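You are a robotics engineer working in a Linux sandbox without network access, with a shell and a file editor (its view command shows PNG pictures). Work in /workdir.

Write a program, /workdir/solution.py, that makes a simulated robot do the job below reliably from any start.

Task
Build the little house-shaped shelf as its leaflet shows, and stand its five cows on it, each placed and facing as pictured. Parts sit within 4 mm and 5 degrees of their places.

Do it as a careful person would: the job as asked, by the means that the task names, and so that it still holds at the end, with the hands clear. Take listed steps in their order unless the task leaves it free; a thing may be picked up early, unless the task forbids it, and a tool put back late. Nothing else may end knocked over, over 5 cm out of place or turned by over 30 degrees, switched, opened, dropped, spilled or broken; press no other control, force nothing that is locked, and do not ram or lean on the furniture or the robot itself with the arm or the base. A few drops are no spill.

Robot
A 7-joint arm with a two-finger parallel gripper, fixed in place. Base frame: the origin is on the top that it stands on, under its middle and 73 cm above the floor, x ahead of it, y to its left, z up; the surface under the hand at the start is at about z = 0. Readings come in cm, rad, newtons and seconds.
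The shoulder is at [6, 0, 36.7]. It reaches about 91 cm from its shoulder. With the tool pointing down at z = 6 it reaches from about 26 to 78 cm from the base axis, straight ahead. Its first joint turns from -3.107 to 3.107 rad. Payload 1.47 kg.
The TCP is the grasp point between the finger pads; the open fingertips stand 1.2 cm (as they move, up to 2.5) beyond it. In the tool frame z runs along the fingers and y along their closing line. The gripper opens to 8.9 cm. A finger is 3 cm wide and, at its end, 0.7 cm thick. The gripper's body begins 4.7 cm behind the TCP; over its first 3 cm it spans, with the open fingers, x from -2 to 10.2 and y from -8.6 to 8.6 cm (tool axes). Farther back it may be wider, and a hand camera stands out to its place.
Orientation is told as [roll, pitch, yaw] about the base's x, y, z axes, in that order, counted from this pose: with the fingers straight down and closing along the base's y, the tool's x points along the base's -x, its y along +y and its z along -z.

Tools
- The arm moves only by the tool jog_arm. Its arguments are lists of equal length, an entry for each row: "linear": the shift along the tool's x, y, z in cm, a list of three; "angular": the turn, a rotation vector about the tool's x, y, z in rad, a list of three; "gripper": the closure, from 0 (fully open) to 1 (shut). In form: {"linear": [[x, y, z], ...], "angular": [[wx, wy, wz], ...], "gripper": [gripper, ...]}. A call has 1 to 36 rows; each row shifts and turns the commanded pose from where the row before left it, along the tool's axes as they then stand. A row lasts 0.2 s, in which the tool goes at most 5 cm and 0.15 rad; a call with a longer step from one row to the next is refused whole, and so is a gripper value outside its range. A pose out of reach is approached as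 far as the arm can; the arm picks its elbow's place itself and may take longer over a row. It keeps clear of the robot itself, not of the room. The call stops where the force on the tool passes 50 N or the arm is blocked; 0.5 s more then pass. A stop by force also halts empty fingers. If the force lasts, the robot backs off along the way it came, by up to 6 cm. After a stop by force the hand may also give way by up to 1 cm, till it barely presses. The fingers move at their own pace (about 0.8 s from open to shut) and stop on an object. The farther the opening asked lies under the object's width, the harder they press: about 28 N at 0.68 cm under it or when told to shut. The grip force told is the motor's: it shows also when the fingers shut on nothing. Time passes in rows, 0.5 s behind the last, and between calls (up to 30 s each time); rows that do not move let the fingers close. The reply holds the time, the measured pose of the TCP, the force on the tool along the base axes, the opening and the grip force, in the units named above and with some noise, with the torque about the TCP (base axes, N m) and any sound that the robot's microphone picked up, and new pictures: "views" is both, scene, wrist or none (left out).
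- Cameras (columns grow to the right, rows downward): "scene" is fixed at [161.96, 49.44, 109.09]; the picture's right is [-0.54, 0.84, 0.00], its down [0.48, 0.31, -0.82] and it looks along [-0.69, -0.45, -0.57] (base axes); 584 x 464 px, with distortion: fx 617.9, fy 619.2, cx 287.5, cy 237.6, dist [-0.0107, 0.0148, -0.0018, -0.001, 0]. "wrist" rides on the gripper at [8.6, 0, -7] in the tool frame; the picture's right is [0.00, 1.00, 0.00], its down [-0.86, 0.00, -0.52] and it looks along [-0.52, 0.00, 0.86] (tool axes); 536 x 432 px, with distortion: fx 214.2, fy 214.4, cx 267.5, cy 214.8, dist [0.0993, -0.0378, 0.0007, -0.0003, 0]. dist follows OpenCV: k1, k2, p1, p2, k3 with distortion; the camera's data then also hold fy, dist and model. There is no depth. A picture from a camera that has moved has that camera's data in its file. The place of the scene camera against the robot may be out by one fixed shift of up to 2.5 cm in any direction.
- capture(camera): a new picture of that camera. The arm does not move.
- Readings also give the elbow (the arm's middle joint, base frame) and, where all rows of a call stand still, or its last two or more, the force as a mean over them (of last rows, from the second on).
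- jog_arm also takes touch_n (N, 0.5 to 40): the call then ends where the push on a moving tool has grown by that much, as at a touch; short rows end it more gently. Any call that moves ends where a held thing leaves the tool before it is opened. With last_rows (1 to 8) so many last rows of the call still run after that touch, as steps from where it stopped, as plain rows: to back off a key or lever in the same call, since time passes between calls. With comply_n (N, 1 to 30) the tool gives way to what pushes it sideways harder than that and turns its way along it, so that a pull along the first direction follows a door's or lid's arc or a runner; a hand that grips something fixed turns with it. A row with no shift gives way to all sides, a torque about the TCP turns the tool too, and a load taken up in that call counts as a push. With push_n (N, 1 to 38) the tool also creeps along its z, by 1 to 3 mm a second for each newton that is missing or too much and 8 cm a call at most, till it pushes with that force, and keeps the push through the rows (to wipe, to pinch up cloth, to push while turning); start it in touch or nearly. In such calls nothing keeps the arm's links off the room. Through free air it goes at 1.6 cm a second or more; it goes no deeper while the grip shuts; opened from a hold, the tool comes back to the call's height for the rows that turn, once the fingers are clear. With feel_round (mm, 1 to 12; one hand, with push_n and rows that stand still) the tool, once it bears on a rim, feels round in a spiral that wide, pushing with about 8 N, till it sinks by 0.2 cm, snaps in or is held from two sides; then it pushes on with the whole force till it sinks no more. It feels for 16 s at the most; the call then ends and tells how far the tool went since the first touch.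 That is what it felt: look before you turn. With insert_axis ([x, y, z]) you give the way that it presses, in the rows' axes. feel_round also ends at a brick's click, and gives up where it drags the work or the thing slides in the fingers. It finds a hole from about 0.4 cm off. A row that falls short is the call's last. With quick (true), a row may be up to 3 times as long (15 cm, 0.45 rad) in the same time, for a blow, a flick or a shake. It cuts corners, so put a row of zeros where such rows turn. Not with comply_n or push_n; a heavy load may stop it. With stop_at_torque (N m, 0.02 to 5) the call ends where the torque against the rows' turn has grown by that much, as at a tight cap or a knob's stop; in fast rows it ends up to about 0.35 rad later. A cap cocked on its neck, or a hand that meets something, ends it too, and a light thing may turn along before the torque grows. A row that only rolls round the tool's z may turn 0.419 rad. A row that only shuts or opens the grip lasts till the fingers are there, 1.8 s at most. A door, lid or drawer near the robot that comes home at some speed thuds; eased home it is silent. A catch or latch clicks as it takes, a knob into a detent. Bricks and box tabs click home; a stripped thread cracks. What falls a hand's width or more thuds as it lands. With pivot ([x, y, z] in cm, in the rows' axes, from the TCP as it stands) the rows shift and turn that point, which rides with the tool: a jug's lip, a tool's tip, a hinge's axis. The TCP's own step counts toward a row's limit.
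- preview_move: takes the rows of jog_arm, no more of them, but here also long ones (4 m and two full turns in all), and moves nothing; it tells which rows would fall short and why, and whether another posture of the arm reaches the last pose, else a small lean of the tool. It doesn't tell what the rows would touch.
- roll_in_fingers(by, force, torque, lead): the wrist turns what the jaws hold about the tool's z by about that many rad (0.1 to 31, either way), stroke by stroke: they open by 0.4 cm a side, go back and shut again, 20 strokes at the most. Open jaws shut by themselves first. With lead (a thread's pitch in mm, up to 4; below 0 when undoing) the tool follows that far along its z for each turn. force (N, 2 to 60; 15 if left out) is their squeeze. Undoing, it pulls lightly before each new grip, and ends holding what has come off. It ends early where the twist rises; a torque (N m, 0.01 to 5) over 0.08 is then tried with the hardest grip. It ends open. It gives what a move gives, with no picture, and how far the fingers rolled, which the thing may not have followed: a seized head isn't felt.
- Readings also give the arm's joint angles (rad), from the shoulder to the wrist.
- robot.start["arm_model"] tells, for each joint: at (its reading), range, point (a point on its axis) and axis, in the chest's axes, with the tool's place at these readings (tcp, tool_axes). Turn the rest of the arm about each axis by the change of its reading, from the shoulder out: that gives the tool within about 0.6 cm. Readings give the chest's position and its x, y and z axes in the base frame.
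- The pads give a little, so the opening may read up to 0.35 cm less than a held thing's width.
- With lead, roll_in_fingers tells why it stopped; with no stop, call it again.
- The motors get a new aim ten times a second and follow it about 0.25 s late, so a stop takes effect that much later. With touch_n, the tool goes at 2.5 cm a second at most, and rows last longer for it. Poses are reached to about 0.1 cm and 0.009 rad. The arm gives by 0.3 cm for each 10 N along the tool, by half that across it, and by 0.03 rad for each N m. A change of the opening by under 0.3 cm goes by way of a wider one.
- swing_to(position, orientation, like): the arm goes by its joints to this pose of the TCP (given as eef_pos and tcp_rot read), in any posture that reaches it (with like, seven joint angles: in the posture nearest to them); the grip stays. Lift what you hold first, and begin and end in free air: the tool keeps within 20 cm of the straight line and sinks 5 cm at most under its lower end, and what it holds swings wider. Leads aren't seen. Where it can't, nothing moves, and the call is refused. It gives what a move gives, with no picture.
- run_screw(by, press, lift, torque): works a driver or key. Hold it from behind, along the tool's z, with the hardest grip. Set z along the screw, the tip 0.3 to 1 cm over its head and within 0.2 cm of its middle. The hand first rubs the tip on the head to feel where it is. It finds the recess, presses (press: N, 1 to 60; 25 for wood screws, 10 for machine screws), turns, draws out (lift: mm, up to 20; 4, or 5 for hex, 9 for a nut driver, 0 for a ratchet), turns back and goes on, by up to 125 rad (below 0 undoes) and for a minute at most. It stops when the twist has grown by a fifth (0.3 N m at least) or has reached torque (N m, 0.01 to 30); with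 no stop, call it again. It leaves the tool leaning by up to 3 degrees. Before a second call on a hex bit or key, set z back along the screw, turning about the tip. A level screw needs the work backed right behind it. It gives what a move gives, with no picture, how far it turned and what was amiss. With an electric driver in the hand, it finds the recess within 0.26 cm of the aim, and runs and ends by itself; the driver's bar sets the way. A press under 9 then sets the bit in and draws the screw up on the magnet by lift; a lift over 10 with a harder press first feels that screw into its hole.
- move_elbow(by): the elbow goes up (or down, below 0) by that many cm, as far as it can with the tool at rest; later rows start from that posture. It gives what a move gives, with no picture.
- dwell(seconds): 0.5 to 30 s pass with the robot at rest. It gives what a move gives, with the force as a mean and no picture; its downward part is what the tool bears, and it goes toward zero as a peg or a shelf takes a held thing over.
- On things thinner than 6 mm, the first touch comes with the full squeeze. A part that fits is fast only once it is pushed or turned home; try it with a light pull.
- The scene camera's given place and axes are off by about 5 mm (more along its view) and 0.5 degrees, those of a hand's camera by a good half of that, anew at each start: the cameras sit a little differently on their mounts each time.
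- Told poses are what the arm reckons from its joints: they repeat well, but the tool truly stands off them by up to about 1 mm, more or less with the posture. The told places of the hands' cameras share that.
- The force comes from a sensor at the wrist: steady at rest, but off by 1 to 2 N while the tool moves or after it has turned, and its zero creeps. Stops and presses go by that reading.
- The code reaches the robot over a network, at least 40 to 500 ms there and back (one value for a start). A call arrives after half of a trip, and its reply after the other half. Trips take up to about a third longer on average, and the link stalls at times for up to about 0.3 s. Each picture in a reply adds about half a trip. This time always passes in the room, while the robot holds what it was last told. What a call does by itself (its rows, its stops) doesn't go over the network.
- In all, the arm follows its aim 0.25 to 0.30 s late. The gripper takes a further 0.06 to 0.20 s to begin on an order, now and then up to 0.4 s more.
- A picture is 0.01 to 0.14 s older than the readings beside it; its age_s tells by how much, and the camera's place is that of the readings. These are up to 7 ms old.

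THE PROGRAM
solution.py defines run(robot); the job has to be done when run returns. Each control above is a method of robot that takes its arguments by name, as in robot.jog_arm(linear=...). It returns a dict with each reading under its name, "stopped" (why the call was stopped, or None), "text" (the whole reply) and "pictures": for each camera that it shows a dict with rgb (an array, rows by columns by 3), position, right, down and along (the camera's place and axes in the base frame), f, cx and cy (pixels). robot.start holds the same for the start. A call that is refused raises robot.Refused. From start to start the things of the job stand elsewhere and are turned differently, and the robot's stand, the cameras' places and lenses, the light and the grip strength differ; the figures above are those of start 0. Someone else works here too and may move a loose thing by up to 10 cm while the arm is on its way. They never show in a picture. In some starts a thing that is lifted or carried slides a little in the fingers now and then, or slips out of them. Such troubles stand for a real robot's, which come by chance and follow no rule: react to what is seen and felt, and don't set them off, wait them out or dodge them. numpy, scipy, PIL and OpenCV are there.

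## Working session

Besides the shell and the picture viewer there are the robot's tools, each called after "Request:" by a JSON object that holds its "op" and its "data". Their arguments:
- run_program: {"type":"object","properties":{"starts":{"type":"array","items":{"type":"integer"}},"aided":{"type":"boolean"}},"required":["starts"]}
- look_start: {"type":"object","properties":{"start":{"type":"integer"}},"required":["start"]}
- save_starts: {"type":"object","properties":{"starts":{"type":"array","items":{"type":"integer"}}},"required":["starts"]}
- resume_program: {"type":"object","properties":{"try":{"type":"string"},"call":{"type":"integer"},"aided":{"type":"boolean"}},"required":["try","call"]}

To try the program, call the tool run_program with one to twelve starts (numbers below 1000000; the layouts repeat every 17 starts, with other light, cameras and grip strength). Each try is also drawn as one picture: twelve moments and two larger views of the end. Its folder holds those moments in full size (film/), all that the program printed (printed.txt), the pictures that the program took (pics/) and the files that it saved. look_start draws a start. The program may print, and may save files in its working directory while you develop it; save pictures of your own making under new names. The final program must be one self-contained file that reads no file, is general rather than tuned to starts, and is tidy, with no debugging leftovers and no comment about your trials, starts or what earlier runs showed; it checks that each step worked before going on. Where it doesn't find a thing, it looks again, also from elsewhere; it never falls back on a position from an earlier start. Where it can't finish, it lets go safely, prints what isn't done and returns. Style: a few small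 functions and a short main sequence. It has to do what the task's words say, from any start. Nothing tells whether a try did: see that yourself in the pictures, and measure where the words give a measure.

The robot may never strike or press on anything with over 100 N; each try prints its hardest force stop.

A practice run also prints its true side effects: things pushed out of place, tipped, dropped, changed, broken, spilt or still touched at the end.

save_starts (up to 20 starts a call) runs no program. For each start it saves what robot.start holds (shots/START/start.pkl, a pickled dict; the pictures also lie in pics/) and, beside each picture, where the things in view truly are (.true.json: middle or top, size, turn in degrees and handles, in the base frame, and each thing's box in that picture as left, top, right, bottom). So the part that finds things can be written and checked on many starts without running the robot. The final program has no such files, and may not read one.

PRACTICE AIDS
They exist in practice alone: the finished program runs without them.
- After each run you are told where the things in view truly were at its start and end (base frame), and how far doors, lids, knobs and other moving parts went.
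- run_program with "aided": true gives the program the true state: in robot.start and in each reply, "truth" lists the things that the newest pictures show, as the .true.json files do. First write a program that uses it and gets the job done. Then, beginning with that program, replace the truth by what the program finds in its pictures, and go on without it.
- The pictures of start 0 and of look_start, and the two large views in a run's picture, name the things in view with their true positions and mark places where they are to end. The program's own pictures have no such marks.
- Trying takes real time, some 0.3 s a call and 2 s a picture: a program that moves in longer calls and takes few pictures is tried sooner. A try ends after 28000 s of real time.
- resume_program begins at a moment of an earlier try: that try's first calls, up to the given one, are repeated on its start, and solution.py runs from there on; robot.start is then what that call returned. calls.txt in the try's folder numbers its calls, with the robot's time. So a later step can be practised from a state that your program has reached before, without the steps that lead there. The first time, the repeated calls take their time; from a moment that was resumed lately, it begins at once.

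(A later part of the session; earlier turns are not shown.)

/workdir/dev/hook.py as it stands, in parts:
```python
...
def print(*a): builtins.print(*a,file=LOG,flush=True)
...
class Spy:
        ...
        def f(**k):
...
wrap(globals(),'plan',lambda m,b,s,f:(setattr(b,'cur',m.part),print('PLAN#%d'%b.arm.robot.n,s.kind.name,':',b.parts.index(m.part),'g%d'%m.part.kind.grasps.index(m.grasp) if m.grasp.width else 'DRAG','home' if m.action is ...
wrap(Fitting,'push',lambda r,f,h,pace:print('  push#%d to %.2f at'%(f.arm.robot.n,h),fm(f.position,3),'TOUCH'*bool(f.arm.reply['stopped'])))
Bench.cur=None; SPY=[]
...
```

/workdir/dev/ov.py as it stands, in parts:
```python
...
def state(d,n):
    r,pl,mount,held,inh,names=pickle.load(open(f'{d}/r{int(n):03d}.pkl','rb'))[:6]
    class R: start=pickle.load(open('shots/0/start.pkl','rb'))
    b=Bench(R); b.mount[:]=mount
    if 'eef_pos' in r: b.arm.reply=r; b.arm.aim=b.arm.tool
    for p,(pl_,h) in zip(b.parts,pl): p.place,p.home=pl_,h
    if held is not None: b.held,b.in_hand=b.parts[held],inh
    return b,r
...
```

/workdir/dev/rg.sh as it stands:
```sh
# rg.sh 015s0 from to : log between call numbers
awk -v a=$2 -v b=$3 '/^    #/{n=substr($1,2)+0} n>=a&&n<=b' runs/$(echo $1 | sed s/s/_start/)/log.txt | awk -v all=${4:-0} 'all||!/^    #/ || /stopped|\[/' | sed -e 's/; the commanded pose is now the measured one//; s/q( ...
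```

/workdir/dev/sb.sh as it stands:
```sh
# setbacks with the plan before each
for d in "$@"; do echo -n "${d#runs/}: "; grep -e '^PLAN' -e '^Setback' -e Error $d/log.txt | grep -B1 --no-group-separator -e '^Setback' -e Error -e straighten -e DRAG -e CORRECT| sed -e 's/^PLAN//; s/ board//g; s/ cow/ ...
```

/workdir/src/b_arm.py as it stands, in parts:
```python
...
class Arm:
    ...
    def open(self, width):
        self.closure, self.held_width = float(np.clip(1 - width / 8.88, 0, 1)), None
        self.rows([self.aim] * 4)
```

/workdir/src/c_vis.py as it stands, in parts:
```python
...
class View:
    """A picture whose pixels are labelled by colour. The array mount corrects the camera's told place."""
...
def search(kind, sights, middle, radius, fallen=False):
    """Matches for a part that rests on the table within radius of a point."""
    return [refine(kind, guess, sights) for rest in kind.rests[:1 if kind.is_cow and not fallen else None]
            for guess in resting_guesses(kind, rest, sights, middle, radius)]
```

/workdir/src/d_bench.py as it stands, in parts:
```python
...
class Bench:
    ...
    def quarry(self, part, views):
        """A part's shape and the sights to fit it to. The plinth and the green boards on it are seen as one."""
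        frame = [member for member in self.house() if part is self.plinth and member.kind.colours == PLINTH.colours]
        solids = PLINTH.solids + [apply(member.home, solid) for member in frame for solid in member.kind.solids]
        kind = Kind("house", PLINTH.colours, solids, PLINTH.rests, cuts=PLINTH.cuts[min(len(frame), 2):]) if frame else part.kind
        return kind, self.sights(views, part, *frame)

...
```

Request:
{"op": "run_program", "data": {"starts": [27,28,29,30,31,32,33,34,18,24,25,26], "aided": true}}

```text
start 27: the program ran to its end; ended at 593 s after 270 calls; force stops 0; side effects: house shelf is still touched; picture: runs/017_start27/film.png
truly, at the start (base frame, cm): green plinth middle [39.0, -24.0, 1.1], turned 177.0 degrees; grooved side board middle [69.8, -17.1, 1.7], turned 101.0 degrees; grooved side board middle [61.0, -18.9, 1.7], turned 101.0 degrees; pointed back slat middle [22.8, -21.8, 1.3], turned -180.0 degrees; pointed back slat middle [16.1, -21.8, 1.3], turned -180.0 degrees; pointed back slat middle [9.4, -21.8, 1.3], turned -180.0 degrees; sliding shelf board middle [38.9, -4.2, 0.5], turned -81.0 degrees; slotted top board middle [72.8, -35.1, 0.5], turned -171.0 degrees; gable roof middle [5.6, -38.4, 5.6], turned 1.0 degrees; little black cow middle [29.1, -10.5, 2.4], turned -163.0 degrees; little pink cow middle [67.8, -49.4, 2.4], turned 120.0 degrees; little brown cow middle [25.5, -39.9, 2.4], turned -72.0 degrees; little white cow middle [35.4, -37.5, 2.4], turned 175.0 degrees; little yellow cow middle [55.4, -38.0, 2.4], turned 109.0 degrees; pine batten frame middle [16.1, -21.5, 0.5], turned -180.0 degrees; cow shelf leaflet middle [40.4, -55.9, 13.3], turned 179.0 degrees
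truly, at the end (base frame, cm): green plinth middle [38.8, -24.5, 1.1], turned 179.0 degrees; grooved side board middle [30.0, -23.8, 9.4], turned -1.0 degrees; grooved side board middle [47.6, -24.2, 9.4], turned 179.0 degrees; pointed back slat middle [22.8, -21.8, 1.3], turned -180.0 degrees; pointed back slat middle [16.1, -21.8, 1.3], turned -180.0 degrees; pointed back slat middle [9.4, -21.8, 1.3], turned -180.0 degrees; sliding shelf board middle [38.8, -21.9, 9.1], turned -1.0 degrees; slotted top board middle [72.8, -35.1, 0.5], turned -171.0 degrees; gable roof middle [5.6, -38.4, 5.6], turned 1.0 degrees; little brown cow middle [25.5, -39.9, 2.4], turned -72.0 degrees; little white cow middle [35.4, -37.5, 2.4], turned 175.0 degrees; little yellow cow middle [55.4, -38.0, 2.4], turned 109.0 degrees; pine batten frame middle [16.1, -21.5, 0.5], turned -180.0 degrees; pine batten frame middle [65.4, -17.8, 0.5], turned -169.0 degrees; cow shelf leaflet middle [40.4, -55.9, 13.3], turned 179.0 degrees
()
    ~~~~~~~~~~^^
  File "solution.py", line 1313, in slide
    self.push(2.2, 0.1, 10)
    ~~~~~~~~~^^^^^^^^^^^^^^
  File "solution.py", line 1459, in g
    r=f(*a,**k); after(r,*a,**k); return r
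                 ~~~~~^^^^^^^^^^
TypeError: <lambda>() takes 4 positional arguments but 5 were given

start 28: the program ran to its end; ended at 959 s after 412 calls; force stops 0; side effects: none; picture: runs/017_start28/film.png
truly, at the start (base frame, cm): green plinth middle [40.2, 29.3, 1.1], turned 10.0 degrees; grooved side board middle [11.8, 28.7, 1.7], turned -95.0 degrees; grooved side board middle [20.8, 27.9, 1.7], turned -95.0 degrees; pointed back slat middle [60.8, 23.4, 1.3], turned -7.0 degrees; pointed back slat middle [67.5, 22.6, 1.3], turned -7.0 degrees; pointed back slat middle [74.1, 21.7, 1.3], turned -7.0 degrees; sliding shelf board middle [43.3, 8.4, 0.5], turned 42.0 degrees; slotted top board middle [-1.3, 28.0, 0.5], turned 90.0 degrees; gable roof middle [66.2, 45.5, 5.6], turned -3.0 degrees; little black cow middle [41.4, 42.5, 2.4], turned -63.0 degrees; little pink cow middle [26.4, 45.6, 2.4], turned -71.0 degrees; little brown cow middle [50.2, 41.0, 2.4], turned -109.0 degrees; little white cow middle [33.4, 40.8, 2.4], turned 98.0 degrees; little yellow cow middle [33.7, 47.5, 2.4], turned 24.0 degrees; cow shelf leaflet middle [39.5, 60.9, 13.3], turned 0.0 degrees; pine batten frame middle [67.4, 22.3, 0.5], turned -7.0 degrees
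truly, at the end (base frame, cm): green plinth middle [70.1, 37.6, 1.1], turned 37.0 degrees; grooved side board middle [77.4, 42.5, 9.4], turned -143.0 degrees; grooved side board middle [63.4, 31.8, 9.4], turned 37.0 degrees; pointed back slat middle [39.5, 25.1, 0.3], turned -90.0 degrees; pointed back slat middle [63.6, 1.2, 0.3], turned -90.0 degrees; pointed back slat middle [74.1, 21.7, 1.3], turned -7.0 degrees; sliding shelf board middle [43.3, 8.4, 0.5], turned 42.0 degrees; slotted top board middle [-1.3, 28.0, 0.5], turned 90.0 degrees; gable roof middle [79.8, 54.7, 5.6], turned 13.0 degrees; little black cow middle [41.4, 42.5, 2.4], turned -63.0 degrees; little pink cow middle [26.4, 45.6, 2.4], turned -71.0 degrees; little brown cow middle [50.5, 42.5, 2.4], turned -94.0 degrees; little white cow middle [33.4, 40.8, 2.4], turned 98.0 degrees; little yellow cow middle [33.7, 47.5, 2.4], turned 24.0 degrees; pine batten frame middle [67.4, 22.2, 0.5], turned -7.0 degrees; starred arch middle [91.0, 31.0, 3.2], turned 90.0 degrees

start 29: the program ran to its end; ended at 130 s after 65 calls; force stops 0; side effects: none; picture: runs/017_start29/film.png
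truly, at the start (base frame, cm): green plinth middle [49.1, -31.8, 1.1], turned 179.0 degrees; grooved side board middle [81.8, -22.3, 1.7], turned 90.0 degrees; grooved side board middle [72.8, -22.3, 1.7], turned 90.0 degrees; pointed back slat middle [31.8, -23.4, 1.3], turned 164.0 degrees; pointed back slat middle [25.4, -21.6, 1.3], turned 164.0 degrees; pointed back slat middle [18.9, -19.8, 1.3], turned 164.0 degrees; sliding shelf board middle [55.5, -20.3, 0.5], turned 179.0 degrees; slotted top board middle [76.2, -40.5, 0.5], turned 154.0 degrees; gable roof middle [19.0, -53.8, 5.6], turned -84.0 degrees; little black cow middle [26.8, -42.8, 2.4], turned 89.0 degrees; little pink cow middle [60.4, -42.5, 2.4], turned 90.0 degrees; little brown cow middle [45.9, -11.7, 2.4], turned -125.0 degrees; little white cow middle [54.3, -41.6, 2.4], turned 143.0 degrees; little yellow cow middle [32.8, -37.2, 2.4], turned -77.0 degrees; starred arch middle [-1.0, -31.0, 3.2], turned -90.0 degrees; red plinth middle [-10.0, -31.0, 0.6], turned -90.0 degrees
truly, at the end (base frame, cm): green plinth middle [49.1, -31.8, 1.1], turned 179.0 degrees; grooved side board middle [81.8, -22.3, 1.7], turned 90.0 degrees; grooved side board middle [72.8, -22.3, 1.7], turned 90.0 degrees; pointed back slat middle [31.8, -23.4, 1.3], turned 164.0 degrees; pointed back slat middle [25.4, -21.6, 1.3], turned 164.0 degrees; pointed back slat middle [18.9, -19.8, 1.3], turned 164.0 degrees; sliding shelf board middle [55.5, -20.3, 0.5], turned 179.0 degrees; slotted top board middle [76.2, -40.5, 0.5], turned 154.0 degrees; gable roof middle [19.0, -53.8, 5.6], turned -84.0 degrees; little black cow middle [26.8, -42.8, 2.4], turned 89.0 degrees; little pink cow middle [60.4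, -42.5, 2.4], turned 90.0 degrees; little brown cow middle [45.9, -11.7, 2.4], turned -125.0 degrees; little white cow middle [54.3, -41.6, 2.4], turned 143.0 degrees; little yellow cow middle [32.8, -37.2, 2.4], turned -77.0 degrees; cow shelf leaflet middle [50.4, -60.0, 13.3], turned 177.0 degrees; pine batten frame middle [77.4, -22.1, 0.5], turned 180.0 degrees

start 30: the program ran to its end; ended at 1019 s after 506 calls; force stops 0; side effects: none; picture: runs/017_start30/film.png
truly, at the start (base frame, cm): green plinth middle [41.6, -6.2, 1.1], turned -134.0 degrees; grooved side board middle [23.6, 9.0, 1.7], turned -128.0 degrees; grooved side board middle [30.6, 3.4, 1.7], turned -128.0 degrees; pointed back slat middle [52.9, -29.7, 1.3], turned -30.0 degrees; pointed back slat middle [58.7, -33.0, 1.3], turned -30.0 degrees; pointed back slat middle [64.6, -36.3, 1.3], turned -30.0 degrees; sliding shelf board middle [44.7, -19.2, 0.5], turned 56.0 degrees; slotted top board middle [40.5, 17.5, 0.5], turned -49.0 degrees; gable roof middle [78.0, -16.1, 5.6], turned 129.0 degrees; little black cow middle [63.0, 1.9, 2.4], turned -119.0 degrees; little pink cow middle [53.8, -9.4, 2.4], turned 163.0 degrees; little brown cow middle [63.3, -5.8, 2.4], turned -130.0 degrees; little white cow middle [46.7, 27.8, 2.4], turned 153.0 degrees; little yellow cow middle [55.7, 5.8, 2.4], turned 153.0 degrees; pine batten frame middle [27.0, 6.1, 0.5], turned -38.0 degrees; pine batten frame middle [58.6, -33.3, 0.5], turned -30.0 degrees
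truly, at the end (base frame, cm): green plinth middle [41.6, -6.2, 1.1], turned -134.0 degrees; grooved side board middle [35.2, -12.2, 9.4], turned 46.0 degrees; grooved side board middle [47.4, 0.4, 9.4], turned -134.0 degrees; pointed back slat middle [52.9, -29.7, 1.3], turned -30.0 degrees; pointed back slat middle [58.7, -33.0, 1.3], turned -30.0 degrees; pointed back slat middle [64.6, -36.3, 1.3], turned -30.0 degrees; sliding shelf board middle [44.7, -19.2, 0.5], turned 56.0 degrees; slotted top board middle [40.5, 17.5, 0.5], turned -49.0 degrees; gable roof middle [78.0, -16.1, 5.6], turned 129.0 degrees; little black cow middle [43.6, -3.6, 4.6], turned -128.0 degrees; little pink cow middle [53.8, -9.4, 2.4], turned 163.0 degrees; little brown cow middle [63.3, -5.8, 2.4], turned -130.0 degrees; little white cow middle [46.7, 27.8, 2.4], turned 153.0 degrees; little yellow cow middle [55.7, 5.8, 2.4], turned 153.0 degrees; pine batten frame middle [27.0, 6.1, 0.5], turned -38.0 degrees; cow shelf leaflet middle [71.0, 15.1, 13.3], turned -45.0 degrees

start 31: the program ran to its end; ended at 476 s after 252 calls; force stops 0; side effects: house shelf is still touched; picture: runs/017_start31/film.png
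truly, at the start (base frame, cm): green plinth middle [38.8, -24.5, 1.1], turned -176.0 degrees; grooved side board middle [72.0, -20.8, 1.7], turned 76.0 degrees; grooved side board middle [63.3, -18.6, 1.7], turned 76.0 degrees; pointed back slat middle [18.6, -21.6, 1.3], turned -159.0 degrees; pointed back slat middle [12.3, -24.0, 1.3], turned -159.0 degrees; pointed back slat middle [6.0, -26.4, 1.3], turned -159.0 degrees; sliding shelf board middle [43.8, -11.8, 0.5], turned -160.0 degrees; slotted top board middle [66.3, -36.2, 0.5], turned 171.0 degrees; gable roof middle [12.2, -39.9, 5.6], turned 180.0 degrees; little black cow middle [28.0, -35.1, 2.4], turned 78.0 degrees; little pink cow middle [51.2, -39.2, 2.4], turned 98.0 degrees; little brown cow middle [29.5, -11.5, 2.4], turned 93.0 degrees; little white cow middle [37.4, -37.9, 2.4], turned 136.0 degrees; little yellow cow middle [44.2, -35.7, 2.4], turned 74.0 degrees; cow shelf leaflet middle [38.2, -56.2, 13.3], turned 180.0 degrees; pine batten frame middle [12.2, -23.7, 0.5], turned -159.0 degrees
truly, at the end (base frame, cm): green plinth middle [38.8, -24.5, 1.1], turned -176.0 degrees; grooved side board middle [30.0, -24.6, 9.4], turned 4.0 degrees; grooved side board middle [47.6, -23.5, 9.4], turned -176.0 degrees; pointed back slat middle [18.6, -21.6, 1.3], turned -159.0 degrees; pointed back slat middle [12.3, -24.0, 1.3], turned -159.0 degrees; pointed back slat middle [6.0, -26.4, 1.3], turned -159.0 degrees; sliding shelf board middle [38.6, -21.8, 9.1], turned -176.0 degrees; slotted top board middle [66.3, -36.2, 0.5], turned 171.0 degrees; gable roof middle [12.2, -39.9, 5.6], turned 180.0 degrees; little brown cow middle [29.5, -11.5, 2.4], turned 93.0 degrees; little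 white cow middle [37.4, -37.9, 2.4], turned 136.0 degrees; little yellow cow middle [44.2, -35.7, 2.4], turned 74.0 degrees; pine batten frame middle [12.2, -23.7, 0.5], turned -159.0 degrees; pine batten frame middle [67.7, -19.5, 0.5], turned 166.0 degrees; cow shelf leaflet middle [38.2, -56.2, 13.3], turned 180.0 degrees
()
    ~~~~~~~~~~^^
  File "solution.py", line 1313, in slide
    self.push(2.2, 0.1, 10)
    ~~~~~~~~~^^^^^^^^^^^^^^
  File "solution.py", line 1459, in g
    r=f(*a,**k); after(r,*a,**k); return r
                 ~~~~~^^^^^^^^^^
TypeError: <lambda>() takes 4 positional arguments but 5 were given

start 32: the program ran to its end; ended at 457 s after 227 calls; force stops 0; side effects: house shelf is still touched; picture: runs/017_start32/film.png
truly, at the start (base frame, cm): green plinth middle [54.0, -32.4, 1.1], turned 175.0 degrees; grooved side board middle [82.3, -16.8, 1.7], turned 60.0 degrees; grooved side board middle [74.5, -12.3, 1.7], turned 60.0 degrees; pointed back slat middle [34.6, -20.9, 1.3], turned -178.0 degrees; pointed back slat middle [27.9, -21.1, 1.3], turned -178.0 degrees; pointed back slat middle [21.2, -21.3, 1.3], turned -178.0 degrees; sliding shelf board middle [57.6, -10.2, 0.5], turned 52.0 degrees; slotted top board middle [75.7, -43.5, 0.5], turned -175.0 degrees; gable roof middle [27.0, -41.8, 5.6], turned 174.0 degrees; little black cow middle [21.1, -52.1, 2.4], turned -102.0 degrees; little pink cow middle [84.1, -30.3, 2.4], turned 107.0 degrees; little brown cow middle [46.8, -45.0, 2.4], turned -26.0 degrees; little white cow middle [56.0, -44.6, 2.4], turned 97.0 degrees; little yellow cow middle [60.9, -42.4, 2.4], turned 95.0 degrees; pine batten frame middle [27.9, -20.8, 0.5],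 turned -178.0 degrees
truly, at the end (base frame, cm): green plinth middle [54.2, -32.4, 1.1], turned 175.0 degrees; grooved side board middle [45.5, -31.1, 9.4], turned -5.0 degrees; grooved side board middle [63.0, -32.7, 9.4], turned 175.0 degrees; pointed back slat middle [34.6, -20.9, 1.3], turned -178.0 degrees; pointed back slat middle [27.9, -21.1, 1.3], turned -178.0 degrees; pointed back slat middle [21.2, -21.3, 1.3], turned -178.0 degrees; sliding shelf board middle [54.4, -29.7, 9.1], turned -5.0 degrees; slotted top board middle [75.7, -43.5, 0.5], turned -175.0 degrees; little brown cow middle [46.8, -45.0, 2.4], turned -26.0 degrees; little white cow middle [56.0, -44.6, 2.4], turned 97.0 degrees; little yellow cow middle [60.9, -42.4, 2.4], turned 95.0 degrees; cow shelf leaflet middle [54.2, -60.5, 13.3], turned -179.0 degrees; pine batten frame middle [79.1, -14.4, 0.5], turned 150.0 degrees; pine batten frame middle [27.9, -20.8, 0.5], turned -178.0 degrees
()
    ~~~~~~~~~~^^
  File "solution.py", line 1313, in slide
    self.push(2.2, 0.1, 10)
    ~~~~~~~~~^^^^^^^^^^^^^^
  File "solution.py", line 1459, in g
    r=f(*a,**k); after(r,*a,**k); return r
                 ~~~~~^^^^^^^^^^
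TypeError: <lambda>() takes 4 positional arguments but 5 were given

start 33: the program ran to its end; ended at 419 s after 213 calls; force stops 0; side effects: house shelf is still touched; picture: runs/017_start33/film.png
truly, at the start (base frame, cm): green plinth middle [45.5, -25.5, 1.1], turned -180.0 degrees; grooved side board middle [76.4, -14.2, 1.7], turned 112.0 degrees; grooved side board middle [68.0, -17.6, 1.7], turned 112.0 degrees; pointed back slat middle [23.0, -18.2, 1.3], turned -171.0 degrees; pointed back slat middle [16.4, -19.3, 1.3], turned -171.0 degrees; pointed back slat middle [9.8, -20.4, 1.3], turned -171.0 degrees; sliding shelf board middle [50.3, -9.1, 0.5], turned -85.0 degrees; slotted top board middle [75.9, -33.5, 0.5], turned 173.0 degrees; gable roof middle [15.5, -36.2, 5.6], turned -3.0 degrees; little black cow middle [69.8, -42.6, 2.4], turned 110.0 degrees; little pink cow middle [60.1, -35.6, 2.4], turned 78.0 degrees; little brown cow middle [36.9, -40.9, 2.4], turned 136.0 degrees; little white cow middle [38.6, -34.6, 2.4], turned 8.0 degrees; little yellow cow middle [47.7, -40.7, 2.4], turned -136.0 degrees; pine batten frame middle [72.1, -15.7, 0.5], turned -158.0 degrees
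truly, at the end (base frame, cm): green plinth middle [45.5, -25.5, 1.1], turned -180.0 degrees; grooved side board middle [54.3, -25.0, 9.4], turned -180.0 degrees; grooved side board middle [36.7, -25.0, 9.4], turned 0.0 degrees; pointed back slat middle [23.0, -18.2, 1.3], turned -171.0 degrees; pointed back slat middle [16.4, -19.3, 1.3], turned -171.0 degrees; pointed back slat middle [9.8, -20.4, 1.3], turned -171.0 degrees; sliding shelf board middle [45.5, -22.8, 9.1], turned 0.0 degrees; slotted top board middle [75.9, -33.5, 0.5], turned 173.0 degrees; gable roof middle [15.5, -36.2, 5.6], turned -3.0 degrees; little black cow middle [49.3, -25.0, 4.6], turned 179.0 degrees; little pink cow middle [41.6, -24.9, 4.6], turned 1.0 degrees; little brown cow middle [36.9, -40.9, 2.4], turned 136.0 degrees; little white cow middle [38.6, -34.6, 2.4], turned 8.0 degrees; little yellow cow middle [47.7, -40.7, 2.4], turned -136.0 degrees; pine batten frame middle [72.1, -15.7, 0.5], turned -158.0 degrees; pine batten frame middle [16.4, -19.0, 0.5], turned -171.0 degrees
()
    ~~~~~~~~~~^^
  File "solution.py", line 1313, in slide
    self.push(2.2, 0.1, 10)
    ~~~~~~~~~^^^^^^^^^^^^^^
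  File "solution.py", line 1459, in g
    r=f(*a,**k); after(r,*a,**k); return r
                 ~~~~~^^^^^^^^^^
TypeError: <lambda>() takes 4 positional arguments but 5 were given

start 34: the program ran to its end; ended at 506 s after 243 calls; force stops 0; side effects: house shelf is still touched; picture: runs/017_start34/film.png
truly, at the start (base frame, cm): green plinth middle [35.0, -32.1, 1.1], turned -176.0 degrees; grooved side board middle [65.0, -19.9, 1.7], turned 108.0 degrees; grooved side board middle [56.4, -22.6, 1.7], turned 108.0 degrees; pointed back slat middle [16.3, -21.3, 1.3], turned -157.0 degrees; pointed back slat middle [10.1, -23.9, 1.3], turned -157.0 degrees; pointed back slat middle [3.9, -26.5, 1.3], turned -157.0 degrees; sliding shelf board middle [41.1, -13.5, 0.5], turned 135.0 degrees; slotted top board middle [65.2, -46.3, 0.5], turned 46.0 degrees; gable roof middle [7.1, -43.2, 5.6], turned -170.0 degrees; little black cow middle [51.0, -39.6, 2.4], turned -162.0 degrees; little pink cow middle [50.0, -46.3, 2.4], turned 62.0 degrees; little brown cow middle [28.4, -41.9, 2.4], turned 98.0 degrees; little white cow middle [27.0, -16.3, 2.4], turned -102.0 degrees; little yellow cow middle [38.5, -41.6, 2.4], turned 15.0 degrees; pine batten frame middle [60.7, -21.1, 0.5], turned -162.0 degrees
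truly, at the end (base frame, cm): green plinth middle [35.0, -32.1, 1.1], turned -177.0 degrees; grooved side board middle [26.2, -32.1, 9.4], turned 3.0 degrees; grooved side board middle [43.8, -31.1, 9.4], turned -177.0 degrees; pointed back slat middle [16.3, -21.3, 1.3], turned -157.0 degrees; pointed back slat middle [10.1, -23.9, 1.3], turned -157.0 degrees; pointed back slat middle [3.9, -26.5, 1.3], turned -157.0 degrees; sliding shelf board middle [34.9, -29.3, 9.1], turned -176.0 degrees; slotted top board middle [65.2, -46.3, 0.5], turned 46.0 degrees; gable roof middle [7.1, -43.2, 5.6], turned -170.0 degrees; little brown cow middle [28.4, -41.9, 2.4], turned 98.0 degrees; little white cow middle [27.0, -16.3, 2.4], turned -102.0 degrees; little yellow cow middle [38.5, -41.6, 2.4], turned 15.0 degrees; pine batten frame middle [60.7, -21.1, 0.5], turned -162.0 degrees; pine batten frame middle [10.0, -23.6, 0.5], turned -157.0 degrees; cow shelf leaflet middle [32.9, -60.8, 13.3], turned 180.0 degrees
()
    ~~~~~~~~~~^^
  File "solution.py", line 1313, in slide
    self.push(2.2, 0.1, 10)
    ~~~~~~~~~^^^^^^^^^^^^^^
  File "solution.py", line 1459, in g
    r=f(*a,**k); after(r,*a,**k); return r
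                 ~~~~~^^^^^^^^^^
TypeError: <lambda>() takes 4 positional arguments but 5 were given

start 18: the program ran to its end; ended at 348 s after 171 calls; force stops 0; side effects: house shelf is still touched; picture: runs/017_start18/film.png
truly, at the start (base frame, cm): green plinth middle [35.3, -31.2, 1.1], turned 178.0 degrees; grooved side board middle [62.3, -15.1, 1.7], turned 101.0 degrees; grooved side board middle [53.5, -16.8, 1.7], turned 101.0 degrees; pointed back slat middle [13.4, -26.2, 1.3], turned 159.0 degrees; pointed back slat middle [7.1, -23.8, 1.3], turned 159.0 degrees; pointed back slat middle [0.9, -21.4, 1.3], turned 159.0 degrees; sliding shelf board middle [33.7, -10.2, 0.5], turned 146.0 degrees; slotted top board middle [67.3, -35.2, 0.5], turned 163.0 degrees; gable roof middle [8.7, -45.4, 5.6], turned -179.0 degrees; little black cow middle [51.5, -39.6, 2.4], turned 62.0 degrees; little pink cow middle [60.2, -46.5, 2.4], turned -165.0 degrees; little brown cow middle [40.1, -22.3, 2.4], turned 7.0 degrees; little white cow middle [35.7, -44.7, 2.4], turned 109.0 degrees; little yellow cow middle [44.3, -43.5, 2.4], turned 170.0 degrees; cow shelf leaflet middle [35.1, -60.3, 13.3], turned -179.0 degrees; pine batten frame middle [7.2, -23.5, 0.5], turned 159.0 degrees
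truly, at the end (base frame, cm): green plinth middle [35.3, -33.7, 1.1], turned -178.0 degrees; grooved side board middle [44.3, -33.3, 9.5], turned -178.0 degrees; grooved side board middle [26.5, -34.0, 9.6], turned 2.0 degrees; pointed back slat middle [13.4, -26.2, 1.3], turned 159.0 degrees; pointed back slat middle [7.1, -23.8, 1.3], turned 159.0 degrees; pointed back slat middle [0.9, -21.4, 1.3], turned 159.0 degrees; sliding shelf board middle [35.5, -28.5, 8.9], turned -1.0 degrees; slotted top board middle [67.3, -35.2, 0.5], turned 163.0 degrees; gable roof middle [8.7, -45.4, 5.6], turned -179.0 degrees; little black cow middle [39.3, -33.0, 4.6], turned -177.0 degrees; little pink cow middle [31.5, -33.2, 4.6], turned 3.0 degrees; little brown cow middle [40.1, -22.3, 2.4], turned 7.0 degrees; little white cow middle [35.7, -44.7, 2.4], turned 109.0 degrees; little yellow cow middle [44.3, -43.5, 2.4], turned 170.0 degrees; pine batten frame middle [57.9, -15.8, 0.5], turned -169.0 degrees; cow shelf leaflet middle [35.1, -60.3, 13.3], turned -179.0 degrees
()
    ~~~~~~~~~~^^
  File "solution.py", line 1313, in slide
    self.push(2.2, 0.1, 10)
    ~~~~~~~~~^^^^^^^^^^^^^^
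  File "solution.py", line 1459, in g
    r=f(*a,**k); after(r,*a,**k); return r
                 ~~~~~^^^^^^^^^^
TypeError: <lambda>() takes 4 positional arguments but 5 were given

start 24: the program ran to its end; ended at 354 s after 175 calls; force stops 0; side effects: house shelf is still touched; picture: runs/017_start24/film.png
truly, at the start (base frame, cm): green plinth middle [28.6, -31.0, 1.1], turned -94.0 degrees; grooved side board middle [26.6, -4.1, 1.7], turned 174.0 degrees; grooved side board middle [25.7, -13.1, 1.7], turned 174.0 degrees; pointed back slat middle [28.4, -49.5, 1.3], turned -106.0 degrees; pointed back slat middle [26.5, -56.0, 1.3], turned -106.0 degrees; pointed back slat middle [24.6, -62.4, 1.3], turned -106.0 degrees; sliding shelf board middle [12.7, -32.0, 0.5], turned 74.0 degrees; slotted top board middle [42.3, -6.0, 0.5], turned -94.0 degrees; gable roof middle [42.6, -60.5, 5.6], turned -89.0 degrees; little black cow middle [40.4, -32.4, 2.4], turned 36.0 degrees; little pink cow middle [40.1, -20.7, 2.4], turned 8.0 degrees; little brown cow middle [54.2, -55.2, 2.4], turned 57.0 degrees; little white cow middle [50.7, 0.5, 2.4], turned -62.0 degrees; little yellow cow middle [21.8, 8.4, 2.4], turned -170.0 degrees; pine batten frame middle [26.0, -8.6, 0.5], turned -96.0 degrees; cow shelf leaflet middle [58.1, -29.1, 13.3], turned -90.0 degrees
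truly, at the end (base frame, cm): green plinth middle [28.6, -30.9, 1.1], turned -94.0 degrees; grooved side board middle [28.8, -22.2, 9.4], turned -95.0 degrees; grooved side board middle [27.5, -39.7, 9.4], turned 85.0 degrees; pointed back slat middle [28.4, -49.5, 1.3], turned -106.0 degrees; pointed back slat middle [26.5, -56.0, 1.3], turned -106.0 degrees; pointed back slat middle [24.6, -62.4, 1.3], turned -106.0 degrees; sliding shelf board middle [26.0, -30.8, 9.1], turned 86.0 degrees; slotted top board middle [42.3, -6.0, 0.5], turned -94.0 degrees; gable roof middle [42.6, -60.5, 5.6], turned -89.0 degrees; little brown cow middle [54.2, -55.2, 2.4], turned 57.0 degrees; little white cow middle [50.7, 0.5, 2.4], turned -62.0 degrees; little yellow cow middle [21.8, 8.4, 2.4], turned -170.0 degrees; pine batten frame middle [25.9, -8.6, 0.5], turned -96.0 degrees; pine batten frame middle [26.2, -55.9, 0.5], turned -106.0 degrees; cow shelf leaflet middle [58.1, -29.1, 13.3], turned -90.0 degrees
()
    ~~~~~~~~~~^^
  File "solution.py", line 1313, in slide
    self.push(2.2, 0.1, 10)
    ~~~~~~~~~^^^^^^^^^^^^^^
  File "solution.py", line 1459, in g
    r=f(*a,**k); after(r,*a,**k); return r
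                 ~~~~~^^^^^^^^^^
TypeError: <lambda>() takes 4 positional arguments but 5 were given

start 25: the program ran to its end; ended at 387 s after 187 calls; force stops 0; side effects: house shelf is still touched; picture: runs/017_start25/film.png
truly, at the start (base frame, cm): green plinth middle [37.1, -28.4, 1.1], turned 173.0 degrees; grooved side board middle [67.2, -28.2, 1.7], turned 104.0 degrees; grooved side board middle [58.4, -30.4, 1.7], turned 104.0 degrees; pointed back slat middle [17.7, -26.8, 1.3], turned -180.0 degrees; pointed back slat middle [11.0, -26.8, 1.3], turned -180.0 degrees; pointed back slat middle [4.3, -26.8, 1.3], turned -180.0 degrees; sliding shelf board middle [41.3, -14.0, 0.5], turned 155.0 degrees; slotted top board middle [64.6, -45.0, 0.5], turned 1.0 degrees; gable roof middle [5.8, -40.7, 5.6], turned 179.0 degrees; little black cow middle [27.7, -43.5, 2.4], turned 107.0 degrees; little pink cow middle [49.7, -41.8, 2.4], turned 104.0 degrees; little brown cow middle [8.2, -48.9, 2.4], turned 133.0 degrees; little white cow middle [20.1, -14.6, 2.4], turned -3.0 degrees; little yellow cow middle [37.1, -44.8, 2.4], turned 101.0 degrees
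truly, at the end (base frame, cm): green plinth middle [37.1, -28.4, 1.1], turned 173.0 degrees; grooved side board middle [28.4, -26.9, 9.4], turned -7.0 degrees; grooved side board middle [45.9, -29.0, 9.4], turned 173.0 degrees; pointed back slat middle [17.7, -26.8, 1.3], turned -180.0 degrees; pointed back slat middle [11.0, -26.8, 1.3], turned -180.0 degrees; pointed back slat middle [4.3, -26.8, 1.3], turned -180.0 degrees; sliding shelf board middle [37.5, -25.7, 9.1], turned -7.0 degrees; slotted top board middle [64.6, -45.0, 0.5], turned 1.0 degrees; gable roof middle [5.8, -40.7, 5.6], turned 179.0 degrees; little brown cow middle [8.2, -48.9, 2.4], turned 133.0 degrees; little white cow middle [20.1, -14.6, 2.4], turned -3.0 degrees; little yellow cow middle [37.1, -44.8, 2.4], turned 101.0 degrees; pine batten frame middle [62.8, -29.1, 0.5], turned -166.0 degrees; pine batten frame middle [11.0, -26.5, 0.5], turned -180.0 degrees; cow shelf leaflet middle [34.8, -60.9, 13.3], turned -180.0 degrees
()
    ~~~~~~~~~~^^
  File "solution.py", line 1313, in slide
    self.push(2.2, 0.1, 10)
    ~~~~~~~~~^^^^^^^^^^^^^^
  File "solution.py", line 1459, in g
    r=f(*a,**k); after(r,*a,**k); return r
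                 ~~~~~^^^^^^^^^^
TypeError: <lambda>() takes 4 positional arguments but 5 were given

start 26: the program ran to its end; ended at 420 s after 217 calls; force stops 0; side effects: house shelf is still touched; picture: runs/017_start26/film.png
truly, at the start (base frame, cm): green plinth middle [31.1, -39.4, 1.1], turned -91.0 degrees; grooved side board middle [26.1, -7.8, 1.7], turned 180.0 degrees; grooved side board middle [26.1, -16.8, 1.7], turned 180.0 degrees; pointed back slat middle [19.9, -58.9, 1.3], turned -108.0 degrees; pointed back slat middle [17.8, -65.3, 1.3], turned -108.0 degrees; pointed back slat middle [15.7, -71.6, 1.3], turned -108.0 degrees; sliding shelf board middle [19.9, -41.5, 0.5], turned -92.0 degrees; slotted top board middle [46.6, -9.1, 0.5], turned 89.0 degrees; gable roof middle [42.9, -72.6, 5.6], turned 105.0 degrees; little black cow middle [39.8, -46.9, 2.4], turned -106.0 degrees; little pink cow middle [36.0, -24.0, 2.4], turned -162.0 degrees; little brown cow middle [38.5, -56.2, 2.4], turned -14.0 degrees; little white cow middle [44.9, -38.4, 2.4], turned 75.0 degrees; little yellow cow middle [11.4, -31.4, 2.4], turned -124.0 degrees; pine batten frame middle [25.9, -12.3, 0.5], turned -90.0 degrees; cow shelf leaflet middle [60.9, -39.5, 13.3], turned -90.0 degrees
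truly, at the end (base frame, cm): green plinth middle [31.1, -39.4, 1.1], turned -91.0 degrees; grooved side board middle [30.7, -30.6, 9.4], turned -91.0 degrees; grooved side board middle [30.4, -48.2, 9.4], turned 89.0 degrees; pointed back slat middle [19.9, -58.9, 1.3], turned -108.0 degrees; pointed back slat middle [17.8, -65.3, 1.3], turned -108.0 degrees; pointed back slat middle [15.7, -71.6, 1.3], turned -108.0 degrees; sliding shelf board middle [28.4, -39.4, 9.1], turned -91.0 degrees; slotted top board middle [46.6, -9.1, 0.5], turned 89.0 degrees; gable roof middle [42.9, -72.6, 5.6], turned 105.0 degrees; little black cow middle [30.5, -35.5, 4.6], turned -89.0 degrees; little pink cow middle [30.5, -43.3, 4.6], turned 89.0 degrees; little brown cow middle [38.5, -56.2, 2.4], turned -14.0 degrees; little white cow middle [44.9, -38.4, 2.4], turned 75.0 degrees; little yellow cow middle [11.4, -31.4, 2.4], turned -124.0 degrees; pine batten frame middle [25.9, -12.3, 0.5], turned -91.0 degrees; pine batten frame middle [17.5, -65.2, 0.5], turned -108.0 degrees
()
    ~~~~~~~~~~^^
  File "solution.py", line 1313, in slide
    self.push(2.2, 0.1, 10)
    ~~~~~~~~~^^^^^^^^^^^^^^
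  File "solution.py", line 1459, in g
    r=f(*a,**k); after(r,*a,**k); return r
                 ~~~~~^^^^^^^^^^
TypeError: <lambda>() takes 4 positional arguments but 5 were given
```

```bash
cd /workdir; sed -i 's/lambda r,f,h,pace:/lambda r,f,h,*a:/' dev/hook.py; python - <<'EOF'
s=open('/workdir/dev/hook.py').read()
s=s.replace("r=f(*a,**k); after(r,*a,**k); return r","r=f(*a,**k)\n        try: after(r,*a,**k)\n        except Exception as e: print('HOOKERR',name,e)\n        return r")
open('/workdir/dev/hook.py','w').write(s)
EOF
sh dev/sb.sh runs/017_*; sh dev/rg.sh 017s30 125 175 | head -24
```

```text
017_start18: #145 shelf:4 g1|TypeError: <lambda>() takes 4 positional a|

017_start24: #149 shelf:4 g1|TypeError: <lambda>() takes 4 positional a|

017_start25: #159 shelf:4 g1|TypeError: <lambda>() takes 4 positional a|

017_start26: #188 shelf:4 g1|TypeError: <lambda>() takes 4 positional a|

017_start27: #103 black:14 g4|!black is not where it was|#127 black:14 g4|#155 pink:11 DRAG P|!fingers missed the pink|#181 pink:11 DRAG P|#235 shelf:4 g1|TypeError: <lambda>() takes 4 positional a|

017_start28: #56 side:6 g0|!plinth is not where it was|#161 side:7 g15 P|!slat is not where it was|#206 side:2 g2 P|!roof is not where it was|#243 side:7 g23 P|!slat is not where it was|#310 side:6 g0|12x !hand cannot get at the black|

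017_start29: !plinth is nowhere to be seen|

017_start30: #24 side:5 g0|!part slipped out of the fingers|#119 black:14 g4|!part slipped out of the fingers|#160 black:14 g4|!black did not stay where it was put|#212 black:14 DRAG P|#242 black:14 DRAG P|!black is not where it was|#266 black:14 g3 P|!black is not where it was|#308 black:14 g14 P|!black is not where it was|#334 black:14 DRAG P|!black is not where it was|#358 black:14 g205 P|!black is not where it was|#397 black:14 g14 P|!black is not where it was|#421 black:14 DRAG P|!black is not where it was|#458 black:14 g61 P|!black is not where it was|#495 black:14 g10 P|!black is not where it was|

017_start31: #222 shelf:4 g1|TypeError: <lambda>() takes 4 positional a|

017_start32: #94 black:14 g4|#120 pink:11 DRAG P|!fingers missed the pink|#145 pink:11 DRAG P|#203 shelf:4 g1|TypeError: <lambda>() takes 4 positional a|

017_start33: #180 shelf:4 g1|TypeError: <lambda>() takes 4 positional a|

017_start34: #154 pink:11 g4|!pink is not where it was|#213 shelf:4 g1|TypeError: <lambda>() takes 4 positional a|

Setback: the part slipped out of the fingers
#137 jog 16 touch=5 t276 (23.92 -23.30 6.90) F(-.2 .2 .6) w 1.33 28.3  st 6 
find#140 black  True  q0.96 v0.96 (-1.81 .08 -.00)(-.0 .0 .8) 
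house#149 q0.97 v0.95 (-.10 .07 -.00)(-.1 -.0 .3)
stock#149 side  5 q0.95 v0.73 (-.04 .01 .03)(.3 .3 .9)
stock#149 side  6 q0.89 v0.70 (-.01 -.04 .09)(.3 -.2 -1.6)
TRUE side (8.8 -.5 9.4) .0 0
TRUE side (-8.8 -.4 9.4) .0 0
find#160 black  True FALLEN q0.67 v1.00 (23.0 -23.2 2.4)(0 0 -0) [([23.0, -23.2, 2.4], .0, 0)]
PLAN#160 black cow : 14 g4 home
check#167 black  q0.90 v1.00 c0.00 (.03 -.07 .00)(-.0 -.0 -.3)
find#167 black  True  q0.90 v1.00 (-.07 .03 .00)(.0 .0 -.3) 
```

```bash
cd /workdir && sh dev/rg.sh 017s30 176 244 | grep -v 'stock\|TRUE side' | cut -c1-130; echo; sh dev/rg.sh 017s28 60 125 | cut -c1-120 | head -24; ls runs/017_start29 | tr '\n' ' '; rm -f v/a.png; python dev/ov.py v/a.png 017s30:$(ls runs/017_start30 | grep -o 'r1[89][0-9]' | tr -d r | head -2 | paste -sd,) 017s29:$(ls runs/017_start29 | grep -o 'r0[0-9][0-9]' | tr -d r | head -4 | paste -sd,)
```

```text
TRUE black cow (-4.1 3.0 21.9) -4.0 15
push#180 to -.10 at (.056 -.010 .093) 
TRUE black cow (-3.8 -.6 4.6) .0 0
verify#192 black 14 q0.33 v1.00 (.30 -.20 -.01)(.0 -.6 -.8)
Setback: the black cow did not stay where it was put
find#212 black  True FALLEN q0.57 v1.00 (43.4 -3.5 4.1)(32 -82 13) [([43.8, -3.1, 4.6], -134.0, 0)]
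PLAN#212 black cow : 14 DRAG park(37 2 4)
check#218 black  q0.54 v1.00 c0.00 (-.01 -.02 -.00)(-.0 .0 -1.6)
find#218 black  True  q0.55 v1.00 (-.01 .02 -.00)(.0 .0 -1.6) 
#221 jog 36 touch=4 t446 (42.50 -2.44 7.55) F(.2 -.1 -.2) w .0 22.6  st 13 
TRUE black cow (-3.3 -.4 4.6) 6.0 0
find#242 black  True FALLEN q0.49 v1.00 (43.3 -3.8 4.3)(-23 -88 75) [([43.6, -3.6, 4.6], -128.0, 0)]
PLAN#242 black cow : 14 DRAG park(37 1 4)

check#63 side b q0.87 v0.78 c0.53 (.08 -.02 -.01)(-.0 .0 .2)
find#63 side b True  q0.86 v0.78 (.08 -.01 -.01)(-.0 .0 .2) 
check#67 side b q0.99 v0.59 c0.58 (.03 -.04 -.02)(.0 -.0 -.0)
TRUE green plinth (54.7 32.7 1.1) .0 0
TRUE side (-8.3 -2.8 9.4) .0 0
hold#74 q0.00/0.85 v0.54 (1.02 -.01 .76)(-.1 -29.4 .0)
house#74 q0.05 v0.06 (.00 .00 -.00)(-.0 .0 .0)
TRUE green plinth (54.4 33.1 1.1) .0 0
TRUE side (-6.2 -1.9 13.6) -13.0 4
TRUE side (-8.9 -2.1 9.6) .0 4
hold#77 q0.02/0.01 v0.52 (.33 .00 .49)(-.0 -15.4 .1)
house#77 q0.02 v0.27 (.00 .00 -.00)(-.0 .0 .0)
TRUE green plinth (54.3 33.1 1.1) .0 0
TRUE side (-6.1 -1.9 11.7) -13.0 4
TRUE side (-9.1 -2.1 9.6) .0 5
hold#80 q0.01/0.03 v0.54 (-.04 -.00 -.32)(-.1 -14.8 .1)
house#80 q0.02 v0.24 (.00 .00 -.00)(-.0 .0 .0)
#85 jog 20 touch=4 t216 (47.09 30.01 14.27) F(.6 -.7 .7) w 5.59 26.6  st 6 
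push#85 to .80 at (.001 .030 1.943) TOUCH
TRUE green plinth (54.2 33.2 1.1) .0 0
TRUE side (-6.0 -2.0 11.5) -13.0 4
TRUE side (-9.1 -2.1 9.6) .0 5
hold#87 q0.01/0.03 v0.47 (.27 -.00 .32)(-.1 -10.5 .0)
house#87 q0.03 v0.24 (.00 .00 -.00)(-.0 .0 .0)
calls.txt film film.png log.txt pics printed.txt r004.pkl r006.pkl r008.pkl r010.pkl r013.pkl r016.pkl r019.pkl r023.pkl r026.pkl r029.pkl r032.pkl r034.pkl r036.pkl r038.pkl r041.pkl r044.pkl r047.pkl r051.pkl r054.pkl r057.pkl r061.pkl r063.pkl r065.pkl solution.py 
```

View /workdir/v/a.png

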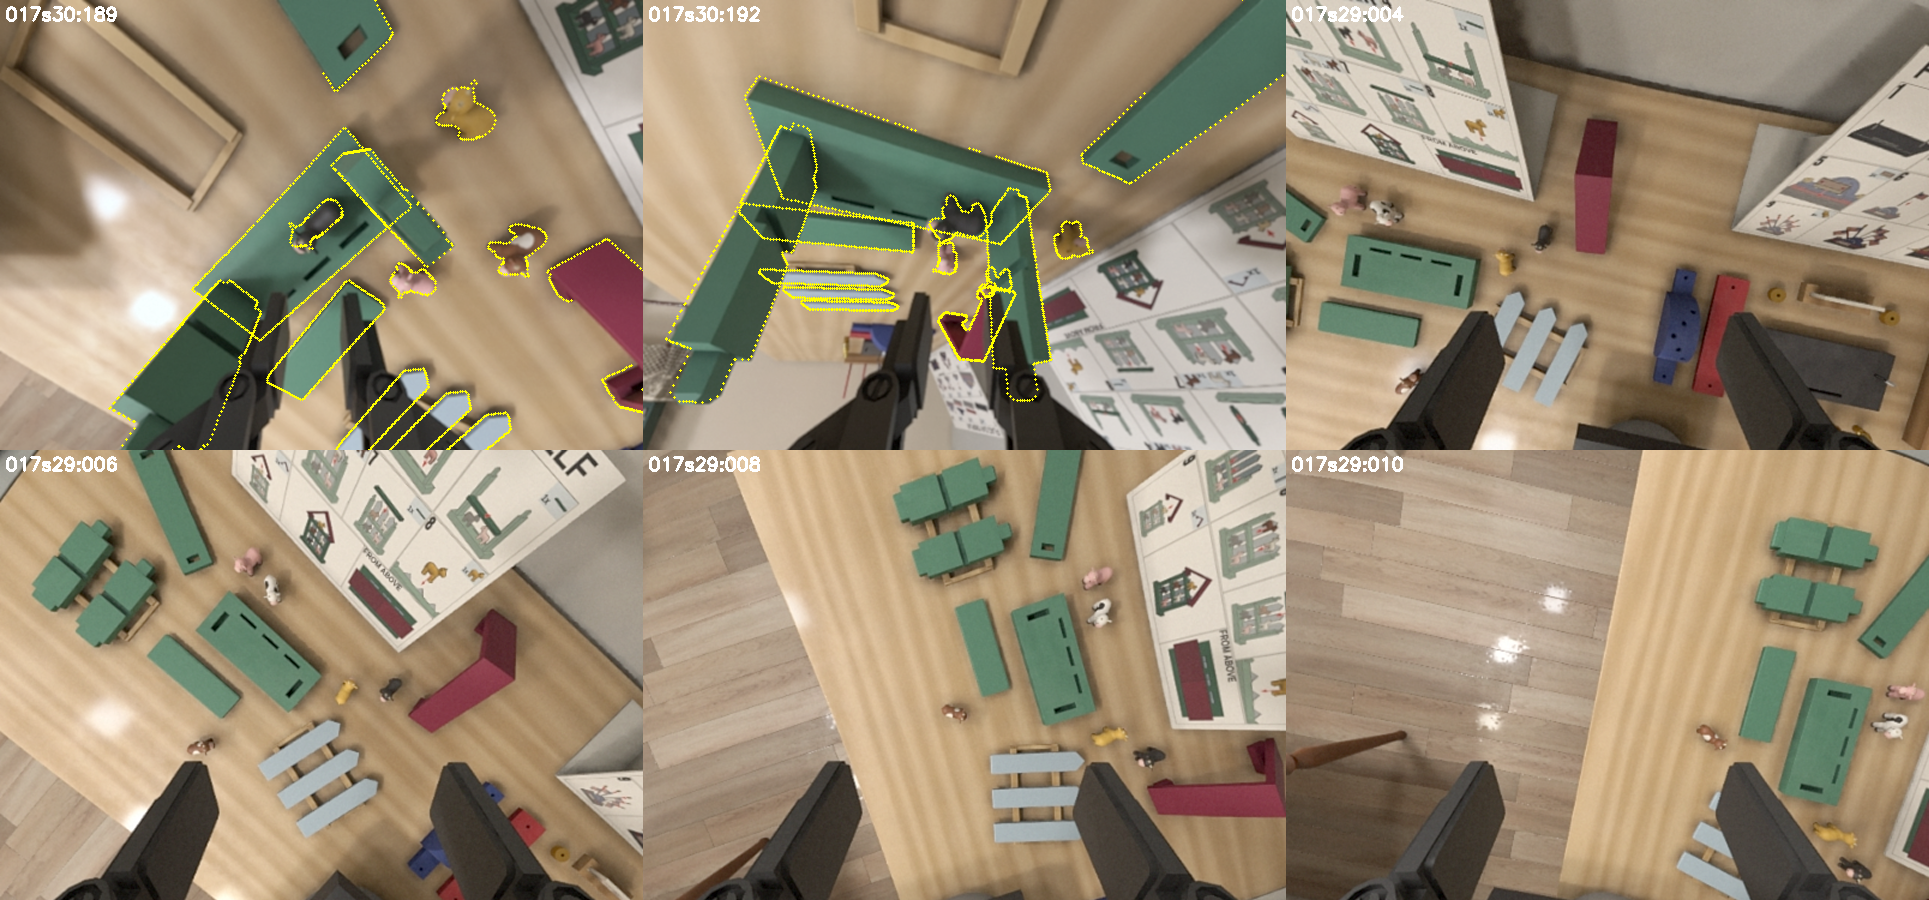

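```bash
cd /workdir && awk '/^    #/{n=substr($1,2)+0} n>=67&&n<=74' runs/017_start28/log.txt | grep '^    #' | cut -c5-200; cat > /tmp/t.py <<'EOF'
import sys; __name__='x'
exec(open('dev/ov.py').read()); np.set_printoptions(suppress=True,precision=2,linewidth=200)
d='runs/017_start29'; b,r=state(d,13); print(b.leaflet.place[:3,3],np.degrees(np.arctan2(b.leaflet.place[1,0],b.leaflet.place[0,0])))
V=[View(state(d,n)[1]['pictures']['wrist'],b.mount) for n in (4,6,8,10)]
for m in search(*b.quarry(b.plinth,V),np.array([55,-28,1.]),50): print(m.place[:3,3],'%.2f %.2f %.2f'%m[1:])
EOF
python /tmp/t.py
```

```text
#67 jog 1 views=wrist t177 (12.08 31.10 3.70) F(0.0 0.2 0.4) w 5.59 26.4 q(1.8 0.8 -0.4 2.0 0.3 1.2 2.9)  
#68 jog 6  t180 (12.02 31.04 6.67) F(-0.2 -0.1 -0.7) w 5.59 27.1 q(1.9 0.7 -0.5 2.0 0.2 1.3 2.9)  
#69 jog 8  t182 (12.03 31.00 25.66) F(-0.1 0.1 -0.7) w 5.59 26.1 q(2.0 0.3 -0.6 2.0 0.0 1.7 3.0)  
#70 swi 0  t185 (31.77 29.72 24.41) F(-1.1 -0.0 0.9) w 5.59 26.2 q(1.6 0.2 -0.5 2.1 -0.4 1.3 1.9)  
#71 swi 0  t187 (45.55 27.30 25.93) F(0.7 -0.7 -0.4) w 5.59 26.9 q(1.2 0.1 -0.4 2.3 -0.9 0.9 0.9)  
#72 swi 0  t190 (51.15 24.50 27.15) F(-0.4 -0.0 -0.4) w 5.59 26.8 q(1.1 0.0 -0.4 2.4 -1.4 0.5 -0.1)  
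#73 swi 0  t193 (48.59 20.00 25.46) F(-1.4 1.6 -0.1) w 5.59 26.9 q(0.5 -0.1 -0.1 2.5 -1.9 0.2 -1.1)  
#74 jog 1 views=wrist t194 (48.60 20.01 25.47) F(-1.4 1.6 -0.3) w 5.59 26.6 q(0.5 -0.1 -0.1 2.5 -1.9 0.2 -1.1)  
[ 50.14 -60.26   0.02] -93.63905398810972
[ 49.01 -31.98   0.11] 0.41 1.00 0.36
[ 49.01 -31.99   0.07] 0.36 1.00 -0.05
[ 76.12 -43.09  -0.01] 0.26 0.73 -0.24
[ 57.82 -18.45   0.04] 0.25 1.00 -0.24
[ 84.66 -24.78   0.  ] 0.10 1.00 -0.23
[ 74.4  -42.22  -0.01] 0.07 0.84 -0.24
```

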